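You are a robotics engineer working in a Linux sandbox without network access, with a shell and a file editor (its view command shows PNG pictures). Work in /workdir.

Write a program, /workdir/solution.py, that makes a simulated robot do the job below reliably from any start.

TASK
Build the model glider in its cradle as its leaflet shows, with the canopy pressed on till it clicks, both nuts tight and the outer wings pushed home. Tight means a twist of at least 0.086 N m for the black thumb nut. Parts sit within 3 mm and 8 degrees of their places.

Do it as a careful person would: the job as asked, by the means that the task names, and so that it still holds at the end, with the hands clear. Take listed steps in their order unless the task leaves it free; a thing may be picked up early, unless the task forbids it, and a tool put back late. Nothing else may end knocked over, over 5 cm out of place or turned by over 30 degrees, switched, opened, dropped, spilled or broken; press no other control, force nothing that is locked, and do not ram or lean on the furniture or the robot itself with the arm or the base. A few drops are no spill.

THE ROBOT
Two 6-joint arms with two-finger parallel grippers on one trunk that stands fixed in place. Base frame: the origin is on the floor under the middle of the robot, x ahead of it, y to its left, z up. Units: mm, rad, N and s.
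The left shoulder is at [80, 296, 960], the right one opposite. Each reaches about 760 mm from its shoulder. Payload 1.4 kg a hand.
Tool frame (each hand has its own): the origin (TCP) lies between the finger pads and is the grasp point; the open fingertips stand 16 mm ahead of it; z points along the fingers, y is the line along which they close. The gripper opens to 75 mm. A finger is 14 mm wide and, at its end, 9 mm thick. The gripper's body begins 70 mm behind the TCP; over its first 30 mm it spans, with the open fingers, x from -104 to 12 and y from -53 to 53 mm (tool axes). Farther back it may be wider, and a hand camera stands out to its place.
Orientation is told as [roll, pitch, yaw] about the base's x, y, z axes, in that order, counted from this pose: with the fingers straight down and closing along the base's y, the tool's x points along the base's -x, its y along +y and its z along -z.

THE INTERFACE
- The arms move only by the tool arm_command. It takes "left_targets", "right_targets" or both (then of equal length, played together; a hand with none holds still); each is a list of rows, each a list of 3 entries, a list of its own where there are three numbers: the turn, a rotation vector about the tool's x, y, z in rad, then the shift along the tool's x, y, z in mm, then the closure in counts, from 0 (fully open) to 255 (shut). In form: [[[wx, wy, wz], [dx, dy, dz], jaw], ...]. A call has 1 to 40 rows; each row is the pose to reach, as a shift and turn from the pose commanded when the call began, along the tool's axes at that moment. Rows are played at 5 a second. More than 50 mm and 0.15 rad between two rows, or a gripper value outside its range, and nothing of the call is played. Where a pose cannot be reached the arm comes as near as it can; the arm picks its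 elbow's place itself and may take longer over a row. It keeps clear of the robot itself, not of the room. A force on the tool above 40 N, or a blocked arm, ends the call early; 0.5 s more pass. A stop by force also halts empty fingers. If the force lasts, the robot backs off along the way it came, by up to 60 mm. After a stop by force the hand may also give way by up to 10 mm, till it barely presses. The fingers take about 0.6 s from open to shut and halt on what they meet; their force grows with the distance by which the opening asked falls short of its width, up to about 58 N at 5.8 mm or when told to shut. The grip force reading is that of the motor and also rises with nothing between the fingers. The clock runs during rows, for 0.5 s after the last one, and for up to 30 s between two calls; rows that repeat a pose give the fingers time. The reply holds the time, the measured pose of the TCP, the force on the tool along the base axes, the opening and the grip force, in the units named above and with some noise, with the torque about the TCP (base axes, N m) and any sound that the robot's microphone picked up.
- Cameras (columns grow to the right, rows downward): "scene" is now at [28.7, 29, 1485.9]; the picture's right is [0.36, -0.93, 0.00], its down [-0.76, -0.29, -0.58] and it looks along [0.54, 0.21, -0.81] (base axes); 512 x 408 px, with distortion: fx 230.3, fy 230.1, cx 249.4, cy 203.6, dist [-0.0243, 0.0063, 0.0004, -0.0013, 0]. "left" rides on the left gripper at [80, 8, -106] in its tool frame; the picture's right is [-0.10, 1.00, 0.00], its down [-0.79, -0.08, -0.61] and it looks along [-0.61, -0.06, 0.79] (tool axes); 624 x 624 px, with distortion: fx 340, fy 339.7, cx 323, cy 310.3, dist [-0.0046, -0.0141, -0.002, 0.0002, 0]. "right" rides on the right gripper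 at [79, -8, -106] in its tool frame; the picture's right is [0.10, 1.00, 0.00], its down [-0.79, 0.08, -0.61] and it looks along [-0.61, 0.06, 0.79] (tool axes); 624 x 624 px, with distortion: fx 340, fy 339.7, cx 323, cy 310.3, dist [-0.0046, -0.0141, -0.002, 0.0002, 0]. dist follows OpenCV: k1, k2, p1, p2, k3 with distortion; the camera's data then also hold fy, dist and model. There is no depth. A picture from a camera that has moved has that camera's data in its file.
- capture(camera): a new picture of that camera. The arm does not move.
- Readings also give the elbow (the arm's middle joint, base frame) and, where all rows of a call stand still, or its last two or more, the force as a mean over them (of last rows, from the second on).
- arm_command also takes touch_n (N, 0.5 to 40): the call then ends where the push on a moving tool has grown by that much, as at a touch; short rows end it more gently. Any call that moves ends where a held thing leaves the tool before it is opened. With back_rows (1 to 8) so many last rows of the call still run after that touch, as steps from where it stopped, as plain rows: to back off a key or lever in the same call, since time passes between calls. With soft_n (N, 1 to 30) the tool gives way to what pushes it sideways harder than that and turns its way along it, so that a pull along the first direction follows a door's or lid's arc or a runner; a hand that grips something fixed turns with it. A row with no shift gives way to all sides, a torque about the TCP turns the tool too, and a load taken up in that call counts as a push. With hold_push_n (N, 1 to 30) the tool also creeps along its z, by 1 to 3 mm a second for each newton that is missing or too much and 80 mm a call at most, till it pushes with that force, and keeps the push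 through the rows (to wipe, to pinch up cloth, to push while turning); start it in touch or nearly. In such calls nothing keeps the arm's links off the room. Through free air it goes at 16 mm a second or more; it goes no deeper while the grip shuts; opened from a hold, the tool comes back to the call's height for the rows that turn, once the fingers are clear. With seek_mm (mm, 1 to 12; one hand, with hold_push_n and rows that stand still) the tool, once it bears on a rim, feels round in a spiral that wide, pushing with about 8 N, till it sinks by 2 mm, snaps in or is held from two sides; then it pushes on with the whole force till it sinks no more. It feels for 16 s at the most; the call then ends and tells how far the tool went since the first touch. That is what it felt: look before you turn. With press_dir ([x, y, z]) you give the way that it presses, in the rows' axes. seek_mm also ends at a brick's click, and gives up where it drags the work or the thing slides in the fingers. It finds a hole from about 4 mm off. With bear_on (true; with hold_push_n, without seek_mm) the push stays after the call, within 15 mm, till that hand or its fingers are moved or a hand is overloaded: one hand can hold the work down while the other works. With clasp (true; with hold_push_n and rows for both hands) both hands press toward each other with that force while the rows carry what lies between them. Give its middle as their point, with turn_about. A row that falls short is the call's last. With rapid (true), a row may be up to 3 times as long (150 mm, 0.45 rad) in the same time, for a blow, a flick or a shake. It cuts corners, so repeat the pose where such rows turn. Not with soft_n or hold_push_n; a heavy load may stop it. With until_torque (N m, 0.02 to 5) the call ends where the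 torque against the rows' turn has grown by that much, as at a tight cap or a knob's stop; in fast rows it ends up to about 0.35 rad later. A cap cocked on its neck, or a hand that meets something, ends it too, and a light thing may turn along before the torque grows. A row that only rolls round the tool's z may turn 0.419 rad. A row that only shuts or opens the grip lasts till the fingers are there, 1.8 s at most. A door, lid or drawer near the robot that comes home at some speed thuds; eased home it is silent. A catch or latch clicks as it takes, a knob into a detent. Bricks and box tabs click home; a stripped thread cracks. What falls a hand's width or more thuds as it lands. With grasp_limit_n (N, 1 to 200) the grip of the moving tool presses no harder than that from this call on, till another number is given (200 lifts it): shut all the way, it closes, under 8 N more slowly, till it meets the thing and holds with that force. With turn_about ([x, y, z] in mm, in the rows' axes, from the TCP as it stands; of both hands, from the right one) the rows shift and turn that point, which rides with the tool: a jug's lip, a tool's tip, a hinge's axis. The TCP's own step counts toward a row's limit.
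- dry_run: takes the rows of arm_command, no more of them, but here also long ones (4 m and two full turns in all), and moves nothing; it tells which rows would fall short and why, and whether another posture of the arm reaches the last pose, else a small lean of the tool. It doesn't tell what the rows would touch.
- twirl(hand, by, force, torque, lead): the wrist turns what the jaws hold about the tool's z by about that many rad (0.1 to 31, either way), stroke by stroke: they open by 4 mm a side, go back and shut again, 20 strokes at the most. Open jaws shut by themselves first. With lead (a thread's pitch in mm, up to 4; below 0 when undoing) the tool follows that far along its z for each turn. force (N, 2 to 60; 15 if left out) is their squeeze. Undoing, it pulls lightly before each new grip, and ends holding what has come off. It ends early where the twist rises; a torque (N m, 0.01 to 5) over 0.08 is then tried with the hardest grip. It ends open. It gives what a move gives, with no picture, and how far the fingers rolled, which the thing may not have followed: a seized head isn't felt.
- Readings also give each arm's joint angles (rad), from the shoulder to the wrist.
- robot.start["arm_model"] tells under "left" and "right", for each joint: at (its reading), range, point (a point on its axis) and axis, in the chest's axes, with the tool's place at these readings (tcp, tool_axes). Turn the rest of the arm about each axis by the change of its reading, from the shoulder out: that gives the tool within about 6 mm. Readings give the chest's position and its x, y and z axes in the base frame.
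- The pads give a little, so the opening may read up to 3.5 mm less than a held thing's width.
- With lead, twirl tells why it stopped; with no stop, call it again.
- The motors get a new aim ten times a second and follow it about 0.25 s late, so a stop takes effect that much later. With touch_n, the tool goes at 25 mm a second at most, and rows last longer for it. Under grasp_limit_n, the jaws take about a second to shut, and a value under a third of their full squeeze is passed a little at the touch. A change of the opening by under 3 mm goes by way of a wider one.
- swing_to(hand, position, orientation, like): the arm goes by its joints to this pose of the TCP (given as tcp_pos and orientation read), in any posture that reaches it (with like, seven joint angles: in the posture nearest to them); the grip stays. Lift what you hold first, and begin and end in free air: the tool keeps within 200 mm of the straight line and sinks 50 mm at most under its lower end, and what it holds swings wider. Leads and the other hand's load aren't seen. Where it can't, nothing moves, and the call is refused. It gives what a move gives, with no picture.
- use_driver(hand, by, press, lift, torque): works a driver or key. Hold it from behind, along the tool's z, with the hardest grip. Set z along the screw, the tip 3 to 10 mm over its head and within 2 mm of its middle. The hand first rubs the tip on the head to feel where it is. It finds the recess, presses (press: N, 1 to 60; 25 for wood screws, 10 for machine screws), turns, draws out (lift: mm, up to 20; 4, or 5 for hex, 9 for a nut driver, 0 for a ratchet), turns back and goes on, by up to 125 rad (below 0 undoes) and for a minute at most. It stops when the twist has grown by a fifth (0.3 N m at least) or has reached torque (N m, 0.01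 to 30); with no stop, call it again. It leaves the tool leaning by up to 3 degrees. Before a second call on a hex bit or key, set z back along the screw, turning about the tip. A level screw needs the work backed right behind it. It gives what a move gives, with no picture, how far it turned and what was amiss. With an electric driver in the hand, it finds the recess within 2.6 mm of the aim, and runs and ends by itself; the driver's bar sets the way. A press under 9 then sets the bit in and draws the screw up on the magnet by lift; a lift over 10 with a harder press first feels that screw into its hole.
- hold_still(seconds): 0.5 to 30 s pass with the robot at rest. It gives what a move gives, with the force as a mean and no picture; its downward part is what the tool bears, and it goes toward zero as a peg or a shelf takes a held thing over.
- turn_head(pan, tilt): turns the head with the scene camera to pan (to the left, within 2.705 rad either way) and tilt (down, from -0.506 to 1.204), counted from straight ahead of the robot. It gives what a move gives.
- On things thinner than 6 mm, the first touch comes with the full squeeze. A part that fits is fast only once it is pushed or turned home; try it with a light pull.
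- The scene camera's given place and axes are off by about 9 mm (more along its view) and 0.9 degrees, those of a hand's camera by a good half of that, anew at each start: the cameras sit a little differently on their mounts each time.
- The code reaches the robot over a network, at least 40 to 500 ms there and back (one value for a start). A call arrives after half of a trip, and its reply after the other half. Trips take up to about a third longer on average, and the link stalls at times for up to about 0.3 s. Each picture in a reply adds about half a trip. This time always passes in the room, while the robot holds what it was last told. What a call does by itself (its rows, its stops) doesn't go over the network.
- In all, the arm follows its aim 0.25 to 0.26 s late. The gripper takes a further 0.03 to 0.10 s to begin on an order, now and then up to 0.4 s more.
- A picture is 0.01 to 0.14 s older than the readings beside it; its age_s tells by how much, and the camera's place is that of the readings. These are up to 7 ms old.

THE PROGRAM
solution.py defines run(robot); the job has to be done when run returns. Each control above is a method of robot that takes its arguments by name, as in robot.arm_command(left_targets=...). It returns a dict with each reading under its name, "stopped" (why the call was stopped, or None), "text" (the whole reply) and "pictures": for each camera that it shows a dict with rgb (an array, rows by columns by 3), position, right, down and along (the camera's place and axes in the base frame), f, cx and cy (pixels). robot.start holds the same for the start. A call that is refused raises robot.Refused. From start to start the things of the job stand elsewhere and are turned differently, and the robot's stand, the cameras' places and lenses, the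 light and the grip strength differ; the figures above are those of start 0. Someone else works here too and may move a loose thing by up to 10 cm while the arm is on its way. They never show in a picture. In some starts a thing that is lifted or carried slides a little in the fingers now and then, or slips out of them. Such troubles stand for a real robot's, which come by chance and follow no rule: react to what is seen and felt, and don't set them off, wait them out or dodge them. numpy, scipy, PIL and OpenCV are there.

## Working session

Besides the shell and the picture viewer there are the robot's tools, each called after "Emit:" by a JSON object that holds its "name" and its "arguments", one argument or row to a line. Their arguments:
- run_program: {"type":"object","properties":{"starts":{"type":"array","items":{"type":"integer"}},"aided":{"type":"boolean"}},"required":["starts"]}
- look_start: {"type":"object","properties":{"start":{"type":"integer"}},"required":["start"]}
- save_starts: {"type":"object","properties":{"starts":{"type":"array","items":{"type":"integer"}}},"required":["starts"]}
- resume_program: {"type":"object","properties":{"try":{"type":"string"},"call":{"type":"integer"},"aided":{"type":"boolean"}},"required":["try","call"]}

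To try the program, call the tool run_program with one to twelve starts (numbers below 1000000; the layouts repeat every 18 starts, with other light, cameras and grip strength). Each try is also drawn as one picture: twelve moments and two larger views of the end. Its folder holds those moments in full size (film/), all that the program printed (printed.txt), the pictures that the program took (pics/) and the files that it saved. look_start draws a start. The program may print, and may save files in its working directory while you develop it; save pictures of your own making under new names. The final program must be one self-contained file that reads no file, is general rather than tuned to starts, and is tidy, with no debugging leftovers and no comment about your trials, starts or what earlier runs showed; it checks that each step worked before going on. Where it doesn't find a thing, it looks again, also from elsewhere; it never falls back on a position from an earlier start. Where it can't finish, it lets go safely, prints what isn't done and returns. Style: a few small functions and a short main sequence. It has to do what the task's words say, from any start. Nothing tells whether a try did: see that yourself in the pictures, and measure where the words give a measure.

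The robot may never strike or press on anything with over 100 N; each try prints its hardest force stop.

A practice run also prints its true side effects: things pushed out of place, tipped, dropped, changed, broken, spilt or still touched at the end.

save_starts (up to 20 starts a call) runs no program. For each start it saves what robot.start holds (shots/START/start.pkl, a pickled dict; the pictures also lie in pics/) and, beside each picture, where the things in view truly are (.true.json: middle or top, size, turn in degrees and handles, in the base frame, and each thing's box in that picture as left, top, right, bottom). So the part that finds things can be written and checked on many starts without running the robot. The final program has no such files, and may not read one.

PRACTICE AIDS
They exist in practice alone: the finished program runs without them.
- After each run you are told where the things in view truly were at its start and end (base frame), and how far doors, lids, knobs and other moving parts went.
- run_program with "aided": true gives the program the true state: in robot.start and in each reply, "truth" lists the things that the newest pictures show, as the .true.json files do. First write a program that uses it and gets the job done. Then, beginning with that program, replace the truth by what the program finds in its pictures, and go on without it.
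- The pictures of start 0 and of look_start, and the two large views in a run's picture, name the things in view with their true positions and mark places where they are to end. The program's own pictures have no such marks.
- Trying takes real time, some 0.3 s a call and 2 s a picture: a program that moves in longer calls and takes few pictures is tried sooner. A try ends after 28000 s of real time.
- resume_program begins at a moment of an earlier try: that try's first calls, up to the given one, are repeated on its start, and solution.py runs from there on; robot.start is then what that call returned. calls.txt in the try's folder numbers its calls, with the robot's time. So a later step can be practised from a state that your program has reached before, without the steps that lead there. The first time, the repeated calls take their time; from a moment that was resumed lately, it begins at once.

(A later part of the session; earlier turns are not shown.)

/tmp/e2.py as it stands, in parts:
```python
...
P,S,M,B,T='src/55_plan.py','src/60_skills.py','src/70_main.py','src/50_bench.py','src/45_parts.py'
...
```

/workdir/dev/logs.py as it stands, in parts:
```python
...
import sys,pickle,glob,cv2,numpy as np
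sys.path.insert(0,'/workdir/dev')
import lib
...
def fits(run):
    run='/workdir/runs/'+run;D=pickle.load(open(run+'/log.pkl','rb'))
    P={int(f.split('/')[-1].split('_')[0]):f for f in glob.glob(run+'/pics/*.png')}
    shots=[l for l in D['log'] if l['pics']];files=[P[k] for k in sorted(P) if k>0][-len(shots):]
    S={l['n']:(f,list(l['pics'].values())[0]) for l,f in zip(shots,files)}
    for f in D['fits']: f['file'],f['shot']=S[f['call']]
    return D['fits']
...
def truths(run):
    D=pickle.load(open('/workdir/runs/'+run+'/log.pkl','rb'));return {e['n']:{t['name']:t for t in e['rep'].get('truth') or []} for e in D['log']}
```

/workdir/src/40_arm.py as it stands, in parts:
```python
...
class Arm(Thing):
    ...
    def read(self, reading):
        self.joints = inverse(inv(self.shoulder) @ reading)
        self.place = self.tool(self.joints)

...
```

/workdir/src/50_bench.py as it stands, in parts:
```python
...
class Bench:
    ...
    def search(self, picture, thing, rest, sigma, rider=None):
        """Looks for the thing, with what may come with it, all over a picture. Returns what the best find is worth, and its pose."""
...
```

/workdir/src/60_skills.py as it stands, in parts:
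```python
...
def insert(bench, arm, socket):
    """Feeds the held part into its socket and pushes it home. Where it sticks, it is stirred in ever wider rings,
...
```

```bash
cd /workdir && export OMP_NUM_THREADS=1 && p(){ awk -v a=$2 -v b=$3 '$1>=a && $1<=b' runs/029_start$1/notes.txt | grep -v "FIT cradle\|FIT fusel" | sed 's/ !!//; s/ T \[.*dj/ dj/' | cut -c1-140; echo; }; p 128 590 600 | tail -8; p 133 590 599 | tail -7; p 130 886 892; p 132 811 817; grep -h "heard" runs/029_*/notes.txt | sed 's/.*heard/heard/' | cut -c1-30 | sort | uniq -c; grep "PECK fin\|PLAN fin" runs/029_start134/notes.txt | sed 's/ !!//; s/PECK fin//; s/left /L/' | cut -d' ' -f2- | tr '\n' '|' | cut -c1-1700; python3 dev/finerr.py 029 fin | cut -c1-200
```

```text
591 shut r z828.2 err [-0.9 -0.3 -0.6] rot [0.1 0.0 -0.3] lag [0.2 0.1 -3.9] F [-1 0 -1] dj [0 15 -17 9 1 5] w16.3
592 turned 0.22 0 r z829.3 err [-1.7 0.1 0.4] rot [0.2 0.4 0.5] lag [1.7 -0.1 -0.4] F [-1 -0 -1] dj [1 8 -11 1 -10 -5] w16.3
595 shut r z827.5 err [0.3 -0.0 -1.2] rot [-0.1 -0.0 -0.0] lag [-1.0 -0.2 -3.4] F [2 1 2] dj [-0 2 7 -4 1 0] w16.6
596 turned 0.22 0 r z827.3 err [-1.6 0.6 -1.5] rot [0.3 0.6 0.8] lag [1.5 -0.6 1.5] F [-4 -2 -0] dj [2 2 -6 -0 -16 -9] w16.6
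600 TROUBLE tail nut the right hand has caught on something

590 shut l z828.9 err [1.7 -1.5 -2.0] rot [-0.3 -0.4 -0.1] lag [-2.4 1.9 -2.9] F [-3 1 0] dj [0 2 0 13 2 1] w16.0
591 turned 0.13 0 l z829.5 err [0.5 -1.5 -1.4] rot [0.0 -0.1 0.1] lag [-0.6 1.6 -0.7] F [6 -2 2] dj [3 -6 13 -5 -4 -3] w16.0
594 shut l z830.4 err [2.3 -0.8 -0.5] rot [-0.2 -0.3 -0.2] lag [-3.0 1.2 -4.4] F [1 -1 2] dj [-1 -2 16 0 3 4] w16.7
595 turned 0.13 0 l z830.4 err [1.0 -1.5 -0.5] rot [0.1 -0.3 0.4] lag [-1.0 1.6 -1.6] F [-3 1 -0] dj [4 -1 6 2 -9 -7] w16.7
599 TROUBLE tail nut the left hand has caught on something

886 FIT red wing q0.89 at [372.8 0.5 757.6] [0.1 0.1 -6.8] moved [0.1 4.0 -0.6] [0.1 0.1 0.1]
888 poise r z786.1 err [2.3 -0.5 -3.0] rot [-0.2 -0.1 -0.3] lag [-4.0 -0.8 -1.0] F [1 -0 0] dj [2 -3 10 0 5 2] w67.6
889 poise r z787.2 err [-1.1 -1.4 -2.0] rot [-0.4 0.5 0.0] lag [-2.2 0.4 -0.1] F [0 1 0] dj [2 -5 12 -11 4 -1] w67.6
890 FIT red wing q0.86 at [372.0 0.9 758.0] [0.1 0.1 -6.7] moved [-0.6 0.4 -0.1] [0.1 0.1 0.1]
892 poise r z782.8 err [0.6 -0.5 11.2] rot [0.7 1.0 -0.0] lag [-2.2 -0.8 -15.2] F [-1 -6 10] dj [10 32 21 -53 -22 -1] w64.5
892 TROUBLE red wing something is in the way of the right hand

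812 FIT green wing q0.98 at [301.2 162.8 758.7] [-0.3 0.1 6.1] moved [-0.3 -2.4 0.3] [-0.3 0.1 -0.2]
814 poise l z789.1 err [-0.0 -0.4 -0.8] rot [0.2 0.1 0.3] lag [-2.3 1.5 -2.1] F [-0 -0 0] dj [3 3 8 -4 -3 -9] w67.8
815 FIT green wing q0.91 at [301.1 162.9 759.0] [-0.2 0.0 6.1] moved [-0.2 0.0 0.6] [-0.2 -0.0 0.0]
817 poise l z779.8 err [0.3 -0.7 7.7] rot [-0.1 0.1 0.3] lag [-2.7 1.8 -10.6] F [-3 3 8] dj [0 31 17 -40 2 -5] w62.4
817 TROUBLE green wing something is in the way of the left hand

     12 heard: snap
PLAN fin L4.0 [1 0 55 0 -60 0] | [-1.1 -1.0 -0.0] st 0 L18.5 | [-0.5 0.6 0.0] st 0 L14.1 | [0.4 0.3 0.0] st 0 L12.8 | [2.0 -0.3 -0.0] st 1 L12.7 | [2.6 0.1 -0.0] st 0 L11.0 | [1.5 -0.1 -0.0] st 1 L10.0 | [1.3 0.9 0.0] st 2 L12.4 | [-1.7 0.0 0.0] st 3 L13.1 | [-2.4 0.4 0.0] st 4 L11.9 | [-0.3 -0.6 -0.0] st 5 L12.8 | [-0.2 -0.5 -0.0] st 6 L12.9 | [-0.6 -0.5 -0.0] st 7 L13.0 | [-0.1 0.0 0.0] st 8 L12.9 | [-0.8 -0.8 -0.0] st 0 L17.9 | [-0.4 0.8 0.0] st 0 L13.0 | [1.7 0.6 0.0] st 1 L12.6 | [2.1 -0.2 -0.0] st 2 L13.3 | [0.1 0.9 0.0] st 3 L12.7 | [0.9 1.0 0.0] st 4 L12.8 | [2.0 0.9 0.0] st 5 L12.4 | [0.4 -0.3 -0.0] st 6 L13.0 | [-0.2 0.6 0.0] st 7 L12.9 | [1.1 0.2 0.0] st 8 L12.6 | [-1.4 -0.5 -0.0] st 0 L17.7 | [0.7 1.6 0.1] st 0 L14.4 | [0.9 2.1 0.1] st 0 L12.8 | [2.5 0.5 0.0] st 0 L11.0 | [1.7 0.3 0.0] st 1 L12.3 | [-0.1 0.6 0.0] st 2 L12.6 | [-1.2 0.6 0.0] st 3 L12.8 | [-1.1 0.5 0.0] st 4 L12.6 | [-0.8 1.1 0.0] st 5 L12.6 | [-0.2 1.4 0.1] st 6 L12.3 | [-0.5 -0.0 0.0] st 7 L12.8 | [1.8 -0.5 -0.0] st 8 L12.1 | [-1.9 0.6 -0.0] st 0 L18.2 | [-0.5 0.6 0.0] st 0 L14.0 | [1.7 1.0 0.0] st 0 L11.0 | [-2.1 -1.0 -0.0] st 0 L9.0 | [-2.4 -1.4 -0.0] st 0 L6.3 | [-3.3 -1.6 -0.0] st 0 L1.8 |PLAN fin L5.3 [1 0 55 0 -60 0] | [-3.2 -0.9 0.0] st 0 L18.3 | [0.8 0.9 0.0] st 0 L14.4 | [0.0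 0.0 0.0] st 0 L12.9 | [1.6 0.1 -0.0] st 0 L11.4 | [0.6 0.3 0.0] st 1 L11.9 | [1.2 -0.2 -0.0] st 2 L11.8 | [-0.0 1.3 0.0] st 3 L12.0 | [-0.0 -0.6 -0.0] st 4 L12.2 | [0.0 0.4 0.0] st 5 L12.3 | [0.8 1.4 0.0] st 6 L11.9 | [0.0 0.6 0.0] st 7 L11.9 | [3.1 -0.5 -0.0] st 8 L11.7 | [-1.0 -0.3 0.0] st 0 L16.9 | [0.4 -0.2 -0.0] st 0 L14.5 | [-0.1 -0.5 -0.0] st 0 L11.5 | [1.6 0.2 -0.0] st 1 L11.8 | [-2.6 1.2 0.0] st 2 L10.4 
126  left 1.7 [-0 -0 37 0 -50 0]  (-1.5 3.6 0.3) (-0.6 3.3 0.4) (-0.9 2.3 0.9) (-0.6 0.7 -0.6) (1.1 2.3 2.1) pecks 8
128  right 2.2 [4 -0 49 0 -55 0]  (2.2 -1.7 1.6) (3.1 -2.9 1.0) (3.9 -2.4 1.6) (0.7 -3.4 -0.6) (0.4 0.3 -0.0) pecks 6
129  left 3.0 [-2 0 49 0 -55 0]  (-4.0 0.3 -2.8) (-3.8 1.1 -2.6) (-3.9 1.6 -3.4) (-1.7 -0.3 -4.4) (0.5 2.1 -2.1) pecks 25
130  left 1.9 [5 -0 51 0 -45 0]  (-0.2 -0.5 -2.0) (-0.2 -0.8 -1.6) (-0.7 -2.0 -0.5) (-0.7 -1.2 -0.8) (3.1 -1.0 2.4) pecks 10
131  left 1.5 [1 -0 38 0 -40 0]  (-0.4 -1.3 -2.2) (-0.7 -2.0 -1.6) (1.3 -1.7 -0.1) (1.2 -2.3 -1.6) (2.0 0.6 -0.8) pecks 8
132  left 1.5 [2 -0 39 0 -35 0]  (-3.4 -1.1 0.1) (-3.4 -2.3 0.3) (-3.0 -1.5 0.5) (-2.5 -1.7 0.5) (-0.1 1.5 -2.0) (0.7 1.5 -2.1) (0.1 2.5 -1.5) pecks 8
133  left 2.4 [4 -0 49 0 -55 0]  (-2.1 3.5 -2.5) (-1.5 2.9 -2.3) (-2.2 2.2 -1.7) (-0.8 1.3 -1.4) (3.1 1.6 -0.1) pecks 8
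134  left 4.0 [1 0 55 0 -60 0]  (-1.4 2.7 -0.2) (-1.0 1.5 0.6) (-0.3 2.1 0.0) (2.2 2.2 -0.2) (-0.2 2.4 0.8) (1.8 2.6 0.1) (4.3 -0.3 1.9) pecks 64
135  left 2.2 [-0 -0 37 0 -50 0]  (-0.8 3.8 0.3) (-2.2 5.0 2.0) (-3.6 4.7 0.4) (-1.4 4.0 1.4) (-1.5 1.3 -0.9) pecks 16
136  left 1.5 [1 -0 38 0 -40 0]   pecks 0
137  left 5.1 [-5 -0 51 0 -45 0]  (-1.5 0.6 -2.7) (-1.4 1.2 -2.3) (-1.4 0.3 -0.6) (0.5 -2.0 -2.5) (6.5 -1.2 0.8) pecks 7
```

```bash
cd /workdir && export OMP_NUM_THREADS=1 && cat > dev/rel.py <<'E'
"""rel.py RUN name truthname x y z: at each peck, estimated (aside,left) against the truth relative to where it finally sits"""
import sys,re; sys.path.insert(0,'/workdir/dev')
import logs,numpy as np
for run in sys.argv[3:]:
    run=run.replace('_','_start');T=logs.truths(run);N=open('/workdir/runs/'+run+'/notes.txt').read();name,tn=sys.argv[1:3]
    end=[t[tn] for t in T.values() if tn in t][-1]['centre'];p0=int(re.search(r'(\d+) PLAN '+name,N)[1]);E=[];out=[]
    for m in re.finditer(r'(\d+) PECK %s \[(.*?)\] st \d left (\S+)'%name,N):
        t=T[int(m[1])].get(tn)
        if t and int(m[1])>p0:
            a=np.array(m[2].split(),float);a[2]=float(m[3]);r=np.array(t['centre'])-end;E.append(a-r);out.append('(%.1f %.1f %.0f t%d y%d)'%(*r,t['tilt'],t['yaw']+90))
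    print(run[9:],len(E),'est-true',np.median(E[:5],0).round(1),np.median(E,0).round(1),' '.join(out[1:14]) if len(E)>14 else '')
E
python3 dev/rel.py fin 'blue fin' 029_126 029_128 029_129 029_130 029_132 029_133 029_134 029_135 029_137;  python3 dev/rel.py pod 'grey motor pod' 029_126 029_128 029_129 029_130 029_132 029_133 029_134 029_135 029_137 | cut -c1-400; for n in fuselage battery weight canopy tailplane 'wing centre' 'wing nut' 'tail nut' fin pod 'green wing' 'red wing'; do echo -n "$n: "; for s in 126 128 129 130 131 132 133 134 135 136 137; do echo -n "$(grep -c "PECK $n" runs/029_start$s/notes.txt) "; done; echo; done
```

```text
126 8 est-true [1.  0.  0.7] [0.9 0.1 0.6] 
128 6 est-true [ 0.9  1.1 -2.1] [ 1.  1. -2.] 
129 25 est-true [-1.7  0.9 -2.1] [-1.6  0.7 -2.4] (3.0 -2.0 15 t1 y0) (4.0 0.0 16 t1 y0) (3.0 -1.0 16 t1 y0) (3.0 1.0 16 t1 y0) (3.0 0.0 15 t1 y0) (3.0 1.0 13 t1 y0) (5.0 1.0 12 t1 y0) (4.0 1.0 13 t1 y0) (2.0 2.0 12 t1 y0) (3.0 3.0 12 t1 y0) (3.0 1.0 12 t0 y0) (3.0 0.0 12 t0 y0) (3.0 3.0 12 t1 y0)
130 10 est-true [ 2.5  0.6 -0.4] [ 2.2  0.4 -0.6] 
132 8 est-true [1.7 0.6 0.5] [1.5 0.6 0.5] 
133 8 est-true [ 0.1 -0.8  0.4] [-0.2 -0.8  0. ] 
134 64 est-true [4.4 0.6 2.5] [4.4 0.6 2. ] (-5.0 0.0 12 t2 y1) (-4.0 0.0 10 t2 y1) (-2.0 -1.0 10 t2 y1) (-1.0 0.0 9 t2 y1) (-2.0 0.0 8 t2 y1) (-2.0 0.0 10 t2 y1) (-5.0 -1.0 11 t2 y1) (-6.0 -1.0 11 t2 y1) (-4.0 -2.0 11 t2 y1) (-4.0 -2.0 11 t2 y1) (-5.0 -2.0 11 t2 y1) (-4.0 -1.0 11 t2 y1) (-5.0 -2.0 15 t2 y1)
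135 16 est-true [-1.7  0.5 -1.1] [-1.8  0.4 -1. ] (1.0 0.0 19 t0 y0) (3.0 1.0 18 t1 y0) (3.0 1.0 17 t0 y0) (4.0 0.0 16 t0 y0) (4.0 1.0 14 t0 y0) (3.0 0.0 12 t0 y0) (3.0 0.0 12 t0 y0) (1.0 1.0 11 t1 y0) (5.0 -2.0 12 t1 y0) (4.0 0.0 12 t1 y0) (0.0 0.0 9 t1 y0) (0.0 0.0 4 t0 y0) (0.0 0.0 1 t0 y0)
137 7 est-true [ 4.9 -1.2  1.1] [ 5.3 -1.2  0. ] 
126 8 est-true [ 0.5  1.2 -2.7] [ 0.2  0.9 -2.4] 
128 11 est-true [-2.9  1.2 -1.2] [-2.9  1.2 -1.3] 
129 16 est-true [ 1.7 -0.7 -2.6] [ 1.2 -0.6 -2.2] (-1.0 1.0 19 t0 y1) (2.0 1.0 21 t0 y1) (1.0 1.0 23 t0 y1) (1.0 1.0 24 t0 y1) (0.0 -1.0 25 t1 y1) (1.0 1.0 25 t1 y1) (-1.0 1.0 23 t1 y1) (1.0 1.0 24 t1 y1) (-1.0 0.0 19 t0 y0) (-1.0 1.0 14 t0 y0) (0.0 1.0 8 t0 y1) (-1.0 1.0 2 t1 y0) (0.0 1.0 0 t0 y0)
130 14 est-true [-1.6  1.9 -0.1] [-1.4  1.6 -0.3] 
132 8 est-true [ 0.4 -0.3 -2.2] [ 0.7 -0.4 -2.1] 
133 14 est-true [-2.6 -0.6 -1. ] [-3.2 -0.6 -0.9] 
134 8 est-true [ 0.6 -0.2 -1.9] [ 0.6 -0.4 -1.5] 
135 9 est-true [ 2.7  0.8 -2.8] [ 2.8  0.8 -2.3] 
137 8 est-true [ 1.4  0.  -2.3] [ 1.4 -0.2 -2.3] 
fuselage: 8 7 6 7 9 6 7 7 9 8 10 
battery: 8 8 7 8 8 9 9 10 8 9 7 
weight: 8 7 15 8 8 8 8 10 8 7 8 
canopy: 7 5 6 6 6 6 6 7 6 7 9 
tailplane: 6 4 7 5 5 5 8 3 6 5 6 
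wing centre: 10 10 9 9 9 9 10 11 10 8 11 
wing nut: 6 8 10 7 6 6 9 6 5 9 5 
tail nut: 6 9 21 6 10 9 12 9 8 8 8 
fin: 15 12 32 18 13 8 15 64 25 0 17 
pod: 8 11 16 14 8 8 14 8 9 0 8 
green wing: 12 11 12 14 14 14 11 9 18 0 11 
red wing: 21 12 12 10 15 16 16 14 13 0 14 
```

```bash
cd /workdir && export OMP_NUM_THREADS=1 && n=$(grep "PLAN pod" runs/029_start129/notes.txt | cut -d' ' -f1); grep "PLAN pod" runs/029_start129/notes.txt; awk -v a=$n '$1>=a && $1<=a+45' runs/029_start129/notes.txt | grep -E "trim|stir" | sed 's/ T \[.*dj/ dj/; s/rot.*lag/lag/' | cut -c1-120 | head -10; n=$(grep "PLAN fin" runs/029_start135/notes.txt | cut -d' ' -f1); awk -v a=$n '$1>=a && $1<=a+45' runs/029_start135/notes.txt | grep -E "trim|stir" | sed 's/ T \[.*dj/ dj/; s/rot.*lag/lag/' | cut -c1-120 | head -7;  grep "PECK tail nut" runs/029_start129/notes.txt | sed 's/ !!//; s/PECK tail nut//; s/left /L/' | cut -d' ' -f2- | tr '\n' '|' | cut -c1-800
```

```text
1016 PLAN pod left 1.7 [-6 0 59 0 -25 0]  !!
1037 trim l z878.6 err [-1.8 -0.1 -4.5] lag [2.3 0.7 4.5] F [-4 3 -1] dj [5 5 -27 16 -7 -13] w16.3
1039 stir l z880.2 err [1.6 1.0 5.0] lag [0.8 -0.2 -0.6] F [2 -2 1] dj [2 3 -2 -3 -7 -13] w16.3
1041 stir l z882.1 err [1.9 0.2 5.5] lag [0.7 0.8 -1.1] F [-3 1 -1] dj [3 0 4 -6 -6 -13] w16.3
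1043 stir l z883.8 err [2.1 0.2 5.6] lag [0.6 0.8 -1.2] F [-3 1 -1] dj [3 3 -1 -2 -7 -13] w16.3
1045 stir l z885.4 err [2.0 -0.1 5.5] lag [0.8 1.1 -1.1] F [1 -0 1] dj [4 7 -10 4 -9 -16] w16.3
1047 stir l z886.0 err [1.5 0.1 5.0] lag [1.3 0.9 -0.7] F [-6 3 -2] dj [4 2 -0 -5 -8 -15] w16.3
1049 stir l z886.2 err [1.7 -0.1 4.1] lag [1.3 0.9 0.2] F [-2 2 -1] dj [4 -2 3 -6 -7 -15] w16.3
1051 stir l z885.0 err [0.7 0.9 3.2] lag [2.3 -0.1 1.1] F [3 -2 0] dj [3 16 -35 17 -5 -14] w16.3
1053 stir l z884.9 err [2.3 0.3 5.1] lag [0.8 0.5 -0.8] F [-1 1 0] dj [3 -6 14 -14 -6 -12] w16.3
1055 stir l z882.6 err [2.1 -0.3 2.8] lag [1.0 1.0 1.5] F [5 -3 0] dj [2 2 -10 6 -2 -13] w16.3
697 trim l z860.5 err [1.9 -1.9 2.5] lag [-1.5 2.5 -4.3] F [-2 2 0] dj [2 -16 45 -25 2 5] w4.7
699 stir l z858.7 err [-0.2 1.2 1.5] lag [-1.3 1.4 -6.0] F [-2 1 0] dj [1 -8 38 -26 1 5] w4.7
701 stir l z858.1 err [1.1 1.6 2.5] lag [-2.6 1.0 -7.0] F [3 -2 -0] dj [-1 -9 40 -23 1 5] w4.7
703 stir l z856.0 err [0.1 0.9 1.4] lag [-1.7 2.1 -6.7] F [-4 2 0] dj [2 -9 40 -25 -1 2] w4.7
705 stir l z855.6 err [1.6 0.2 2.7] lag [-3.0 2.3 -7.2] F [-2 1 -1] dj [-0 -26 78 -48 3 4] w4.7
707 stir l z853.9 err [1.5 0.5 1.5] lag [-3.0 2.4 -6.8] F [-2 2 0] dj [1 -25 74 -44 -1 2] w4.7
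709 stir l z852.0 err [1.7 0.2 1.5] lag [-3.0 2.3 -5.9] F [-3 2 0] dj [1 -28 77 -47 -0 1] w4.7
 [-0.8 5.7 0.1] st 0 L8.1 | [1.4 -1.0 -0.0] st 1 L7.0 | [3.1 -0.7 -0.0] st 2 L8.1 | [2.8 -2.3 -0.0] st 3 L6.9 | [2.9 -0.8 -0.0] st 4 L8.5 | [2.3 -2.1 -0.0] st 5 L7.6 | [3.6 -1.5 -0.0] st 0 L6.5 | [2.1 -1.2 -0.0] st 1 L6.2 | [1.9 -1.8 -0.0] st 2 L5.6 | [3.9 -0.3 -0.0] st 0 L4.2 | [6.2 -1.4 -0.0] st 0 L2.6 | [4.6 -0.1 -0.0] st 1 L3.5 | [4.0 -0.6 -0.0] st 2 L2.6 | [5.1 -0.7 -0.0] st 3 L2.5 | [3.4 0.4 -0.0] st 4 L2.7 | [4.1 -1.6 -0.0] st 5 L2.5 | [4.9 -0.2 -0.0] st 6 L2.5 | [1.9 0.3 -0.0] st 7 L2.3 | [0.6 -0.5 -0.0] st 0 L-1.0 | [0.6 -0.7 -0.0] st 1 L-1.3 | [0.7 -0.7 -0.0] st 2 L-1.2 |
```

```bash
cd /workdir; wc -l src/*.py; cat src/40_arm.py
```

```text
    18 src/00_head.py
   152 src/10_geometry.py
   166 src/20_models.py
   225 src/30_vision.py
   241 src/40_arm.py
   149 src/45_parts.py
   215 src/50_bench.py
   193 src/55_plan.py
   519 src/60_skills.py
   153 src/70_main.py
  2031 total
# ---------------------------------------------------------------- arms

DOWN = np.diag([-1.0, 1, -1])
LINKS, ELBOW_BEND, WRIST_TO_TCP = np.array([264, np.hypot(245, 60), 74]), np.arctan2(60, 245), np.array([44, 0, 166.35])
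LOWEST, HIGHEST = np.array([-2.5, -1.5, 0.4, -1.536, -1.536, -2.059]), np.array([2.5, 2.059, 3.05, 1.536, 1.536, 2.059])
# What the readings miss: the shoulder's shift, the joints' offsets, their flex and play under load, and the tool's seat.
ERROR_SPREAD = np.r_[20, 20, 5, 0.05, 0.012, 0.012, 0.03, 0.03, 0.03, 0.002, 0.002, 0.005, 0.005, [0.002] * 4, spread(0.7, 0.4)]
FRICTION = np.array([3, 8, 6, 6, 4, 3]) / 1000  # by this much each moving joint trails its command
STIFFNESS = np.array([80, 80, 80, 10, 10, 10]) * 1000  # N mm per rad
USUAL_ERRORS = np.r_[np.zeros(9), 0.001, 0.001, 0.005, 0.002, [0.002] * 4, np.zeros(6)]


class Trouble(Exception):
    """A step has not gone as it should."""


class OutOfReach(Trouble):
    """A move would take a joint past its limit, or has no clear way."""


class Blocked(Trouble):
    """A hand has met something before its goal."""


def link_ends(joints):
    """Radius and height of the elbow, of the forearm's end and of the wrist, from the shoulder."""
    slopes = np.cumsum(joints[1:4]) - (0, ELBOW_BEND, 0)
    return 20 + np.cumsum(LINKS * np.sin(slopes)), np.cumsum(LINKS * np.cos(slopes))


def forward(joints):
    radius, height = link_ends(joints)
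    turn = rz(joints[0]) @ ry(joints[1:4].sum() - np.pi) @ rx(joints[4]) @ rz(joints[5]) @ DOWN
    return pose(rz(joints[0]) @ (radius[2], 0, height[2]) + turn @ WRIST_TO_TCP, turn)


def inverse(tool):
    """The joints for a pose of the tool, or for an array of poses. Out of reach, the elbow comes out beyond its limit."""
    turn = tool[..., :3, :3] @ DOWN
    x, y, z = np.moveaxis(tool[..., :3, 3] - tool[..., :3, :3] @ WRIST_TO_TCP, -1, 0)
    azimuth = np.arctan2(y, x)
    cos, sin = np.cos(azimuth)[..., None], np.sin(azimuth)[..., None]
    outward, sideways = cos * turn[..., 0, :] + sin * turn[..., 1, :], cos * turn[..., 1, :] - sin * turn[..., 0, :]
    slope = np.pi + np.arctan2(outward[..., 2], turn[..., 2, 2])
    radius, height = np.hypot(x, y) - 20 - LINKS[2] * np.sin(slope), z - LINKS[2] * np.cos(slope)
    stretch = (radius ** 2 + height ** 2 - LINKS[0] ** 2 - LINKS[1] ** 2) / (2 * LINKS[0] * LINKS[1])
    bend = np.arccos(stretch.clip(-1, 1))
    shoulder = np.arctan2(radius, height) - np.arctan2(LINKS[1] * np.sin(bend), LINKS[0] + LINKS[1] * np.cos(bend))
    elbow, lean, roll = bend + ELBOW_BEND, -np.arcsin(sideways[..., 2].clip(-1, 1)), np.arctan2(sideways[..., 0], sideways[..., 1])
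    return np.stack([azimuth, shoulder, elbow, slope - shoulder - elbow, lean, roll], -1)


def leeway(joints):
    return np.minimum(joints - LOWEST, HIGHEST - joints).min(-1)


def deflection(joints, errors):
    """How far the links stand from the joints' readings."""
    (elbow, forearm, wrist), slope = link_ends(joints)[0], joints[1:4].sum()
    hand = wrist + 66 * np.sin(slope) * np.cos(joints[4])
    load = 0.01 * np.array([1.2 * elbow + forearm + 1.2 * hand, forearm + 1.2 * hand - 2.2 * elbow,
                            1.2 * (hand - forearm), 55 * np.sin(joints[4]) * np.cos(slope)])
    return errors[3:9] + np.r_[0, errors[9:13] * load + errors[13:17] * np.tanh(load / 0.05), 0]


def separation(one, other, lever=100):
    """The distance between two poses in mm, a turn counted at the end of a lever."""
    return norm(to_step(inv(one) @ other) * (1, 1, 1, lever, lever, lever))


def steps_between(start, end, stride):
    """Evenly spaced joints from start to end, near enough to each other for rows. A nearly straight elbow must move slowly."""
    steps = (to_step(inv(forward(a)) @ forward(b)) for a, b in pairwise(np.linspace(start, end, 5)))
    sweep = 4 * max(max(norm(step[:3]), 333 * norm(step[3:])) for step in steps)
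    stretch = abs(end[2] - start[2]) * np.interp(min(start[2], end[2]), (0.6, 1.3), (1300, 0))
    return list(np.linspace(start, end, int(max(sweep, stretch) / stride) + 2)[1:])


class Arm(Thing):
    """An arm with its hand and camera. Its pose is that of the fingers, corrected for what the readings miss."""

    def __init__(self, robot, name, side):
        super().__init__(name, hand_shape())
        self.robot, self.side, self.shoulder = robot, side, pose((60, 300 * side, 960))
        self.errors, self.sightings, self.jaw, self.load, self.clicked = USUAL_ERRORS.copy(), [], 0, None, False
        self.fingers = {side: Thing('finger', finger_shape(side), parent=self) for side in (1, -1)}
        self.take(robot.start)
        self.aim, self.picture = self.joints, None
        self.mount = self.rated_mount = inv(self.shoulder @ forward(self.joints)) @ camera_pose(robot.start['pictures'][name])

    @property
    def lag(self):
        """How far the joints trail their command, less what a nearly straight elbow makes of a small distance."""
        lag = self.aim - self.joints
        return lag - (lag[2] - np.clip(lag[2], -0.006, 0.006)) * np.array([0, -0.5, 1, -0.5, 0, 0])

    @property
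    def holds(self):
        return self.width > 75 * (1 - self.jaw / 255) + 1.2

    def tool(self, joints, errors=None):
        errors = self.errors if errors is None else errors
        return pose(errors[:3]) @ self.shoulder @ forward(joints + deflection(joints, errors)) @ from_step(errors[17:])

    def solve_roughly(self, tools):
        return inverse(inv(pose(self.errors[:3]) @ self.shoulder) @ tools @ from_step(-self.errors[17:])) - self.errors[3:9]

    def solve(self, tool):
        """The joints' readings at which the fingers truly have this pose."""
        rough = self.solve_roughly(tool)
        return rough + self.errors[3:9] - deflection(rough, self.errors)

    def take(self, reply):
        turn = Rotation.from_euler('xyz', reply[self.name + '_orientation']).as_matrix() @ DOWN
        self.read(pose(reply[self.name + '_tcp_pos'], turn))
        self.width = reply[self.name + '_width']
        for sound in re.findall('snap|click|pop', ' '.join(re.findall('heard:.*', reply['text']))):
            self.clicked = sound != 'pop'
        self.force, self.torque = np.array(reply[self.name + '_wrist_force']), np.array(reply[self.name + '_ft_torque'])  #dev
        for side, finger in self.fingers.items():
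            finger.place = pose((0, side * self.width / 2, 0))
        return reply

    def order(self, control, **arguments):
        try:
            return self.take(control(**arguments))
        except self.robot.Refused as refusal:
            raise Trouble(f'the {self.name} arm refused a move: {refusal}') from refusal

    def read(self, reading):
        self.joints = inverse(inv(self.shoulder) @ reading)
        self.place = self.tool(self.joints)

    def look(self):
        shot = self.robot.capture(camera=self.name)['pictures'][self.name]
        self.read(camera_pose(shot) @ inv(self.rated_mount))
        picture = Picture(shot, self.pose @ self.mount)
        picture.shot, picture.joints = shot, self.joints
        picture.cover([self, *self.fingers.values()])
        self.picture = picture
        return picture

    def find_fingers(self, shots):
        """Finds how the camera sits on the hand, from pictures of the open fingers."""
        pictures = [Picture(shot, self.mount) for shot in shots]
        one = Thing('finger', self.fingers[1].shape, self.fingers[1].place)
        other = Thing('finger', self.fingers[-1].shape, inv(one.place) @ self.fingers[-1].place, one)
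        for shift in (5, 1):
            fit(pictures, one, spread(shift, 0.4), [one, other], self.mount)
        self.mount = self.fingers[1].place @ inv(one.pose) @ self.mount

    def calibrate(self, landmark):
        """Finds the errors that best explain where the camera has seen a fixed landmark."""
        def misses(scaled):
            errors = USUAL_ERRORS + scaled * ERROR_SPREAD
            seen = [to_step(inv(landmark) @ self.tool(joints, errors) @ self.mount @ sighting) for joints, sighting in self.sightings]
            return np.r_[(np.array(seen) / spread(0.5, 0.15)).ravel(), scaled]
        scaled = least_squares(misses, (self.errors - USUAL_ERRORS) / ERROR_SPREAD, max_nfev=8).x
        self.errors = USUAL_ERRORS + scaled * ERROR_SPREAD
        self.place = self.tool(self.joints)

    def play(self, path, stride=40, **options):
        """Commands the joints through the path, and keeps track of where the command ends. False if a twist ended it."""
        if leeway(np.array(path)).min() < min(leeway(self.aim), 0):
            raise OutOfReach(f'the {self.name} arm cannot reach that far')
        path = [joints for start, end in pairwise([self.aim, *path]) for joints in steps_between(start, end, stride)]
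        for first in range(0, len(path), 40):
            part, origin = path[first:first + 40], inv(forward(self.aim))
            rows = [[step[3:].tolist(), step[:3].tolist(), self.jaw] for step in (to_step(origin @ forward(joints)) for joints in part)]
            reply = self.order(self.robot.arm_command, **{self.name + '_targets': rows}, rapid=stride > 45, **options)
            short = 'as far as the arm can' in reply['text']
            self.aim = self.joints if short or reply['stopped'] else part[-1]
            if short:
                self.renew_aim()
            if 'torque grew' in (reply['stopped'] or ''):
                return False
            if 'left the tool' in (reply['stopped'] or ''):
                self.lose_load()
            if short or reply['stopped']:
                raise Trouble(f'the {self.name} arm was stopped: {reply["stopped"] or "out of reach"}')
        return True

    def lose_load(self):
        if self.load:
            self.load.forget()
        self.load = None

    def follow(self, corners):
        """Moves through these joints' readings, in free air."""
        lag = FRICTION * np.tanh(np.diff([self.joints, *corners], axis=0) / 0.015)
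        self.play(np.clip(np.array(corners) + lag, LOWEST + 0.005, HIGHEST - 0.005))
        if abs(self.lag).max() > 0.06:
            say('DIVERGED', fmt((self.aim - self.joints) * 1000, 0), loud=True)  #dev
            self.renew_aim()

    def line_to(self, goal, stride=15):
        """Moves the fingers straight to the goal."""
        step = to_step(inv(self.pose) @ goal)
        shares = np.linspace(0, 1, int(separation(self.pose, goal, 330) / stride) + 2)[1:]
        path = np.array([self.solve(self.pose @ from_step(share * step)) for share in shares])
        kept = np.exp(-abs(path - self.joints) / 0.015)
        self.play(path + kept * self.lag + (1 - kept) * FRICTION * np.sign(path - self.joints))

    def poise(self, goal, way, within, tries=5):
        """Comes up to the goal along the way. Each move ends a little off by chance, so it is made anew till the readings agree."""
        end = self.solve(goal)
        back = self.solve(pose(-7 * way) @ goal) - end
        aim = end - FRICTION * np.tanh(back / 0.005)
        for _ in range(tries):
            self.play([aim + back, aim + back / 2, aim], 15)
            miss = (self.pose - goal)[:3, 3]
            note('poise', self, goal)  #dev
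            if miss @ way < -7:
                raise Blocked(f'something is in the way of the {self.name} hand')
            if norm(np.cross(miss, way)) < within and abs(miss @ way) < 2 * within:
                break
            aim += (end - self.joints) * min(0.7, 0.02 / abs(end - self.joints).max())

    def glide(self, tools, stride=40, force=(0, 0, 0), **options):
        """Takes the fingers through these poses, bearing with the force on what is there. False if a twist ended it."""
        levers = np.array([(forward(self.joints + 1e-4 * step) - forward(self.joints))[:3, 3] for step in np.eye(6)]) / 1e-4
        path = [self.solve(tool) + levers @ force / STIFFNESS for tool in tools]
        path = [joints for joints in path[:-1] if leeway(joints) > 0.01] + path[-1:]
        return self.play(path + FRICTION * np.tanh(np.diff([self.joints, *path], axis=0) / 0.001), stride, **options)

    def stir(self, centre, axes, force=(0, 0, 0)):
        """Goes twice round an ellipse with these half-axes, and back to its centre."""
        count = np.arange(1, 22)
        shifts = np.minimum(1, np.minimum(count, 21 - count) / 3)[:, None] * np.c_[np.cos(0.6 * count), np.sin(0.6 * count)] @ axes
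        self.glide([pose(shift) @ centre for shift in shifts], force=force)

    def open_to(self, width):
        self.jaw = int(np.clip(round(255 * (1 - width / 75)), 0, 255))
        self.play([self.aim])

    def renew_aim(self):
        """Sets the command outright, which rows only ever change by steps."""
        self.aim = self.joints + np.clip(self.lag, -0.015, 0.015)
        tool = self.shoulder @ forward(self.aim)
        turn = Rotation.from_matrix(tool[:3, :3] @ DOWN).as_euler('xyz')
        self.order(self.robot.swing_to, hand=self.name, position=tool[:3, 3].tolist(), orientation=turn.tolist())
```

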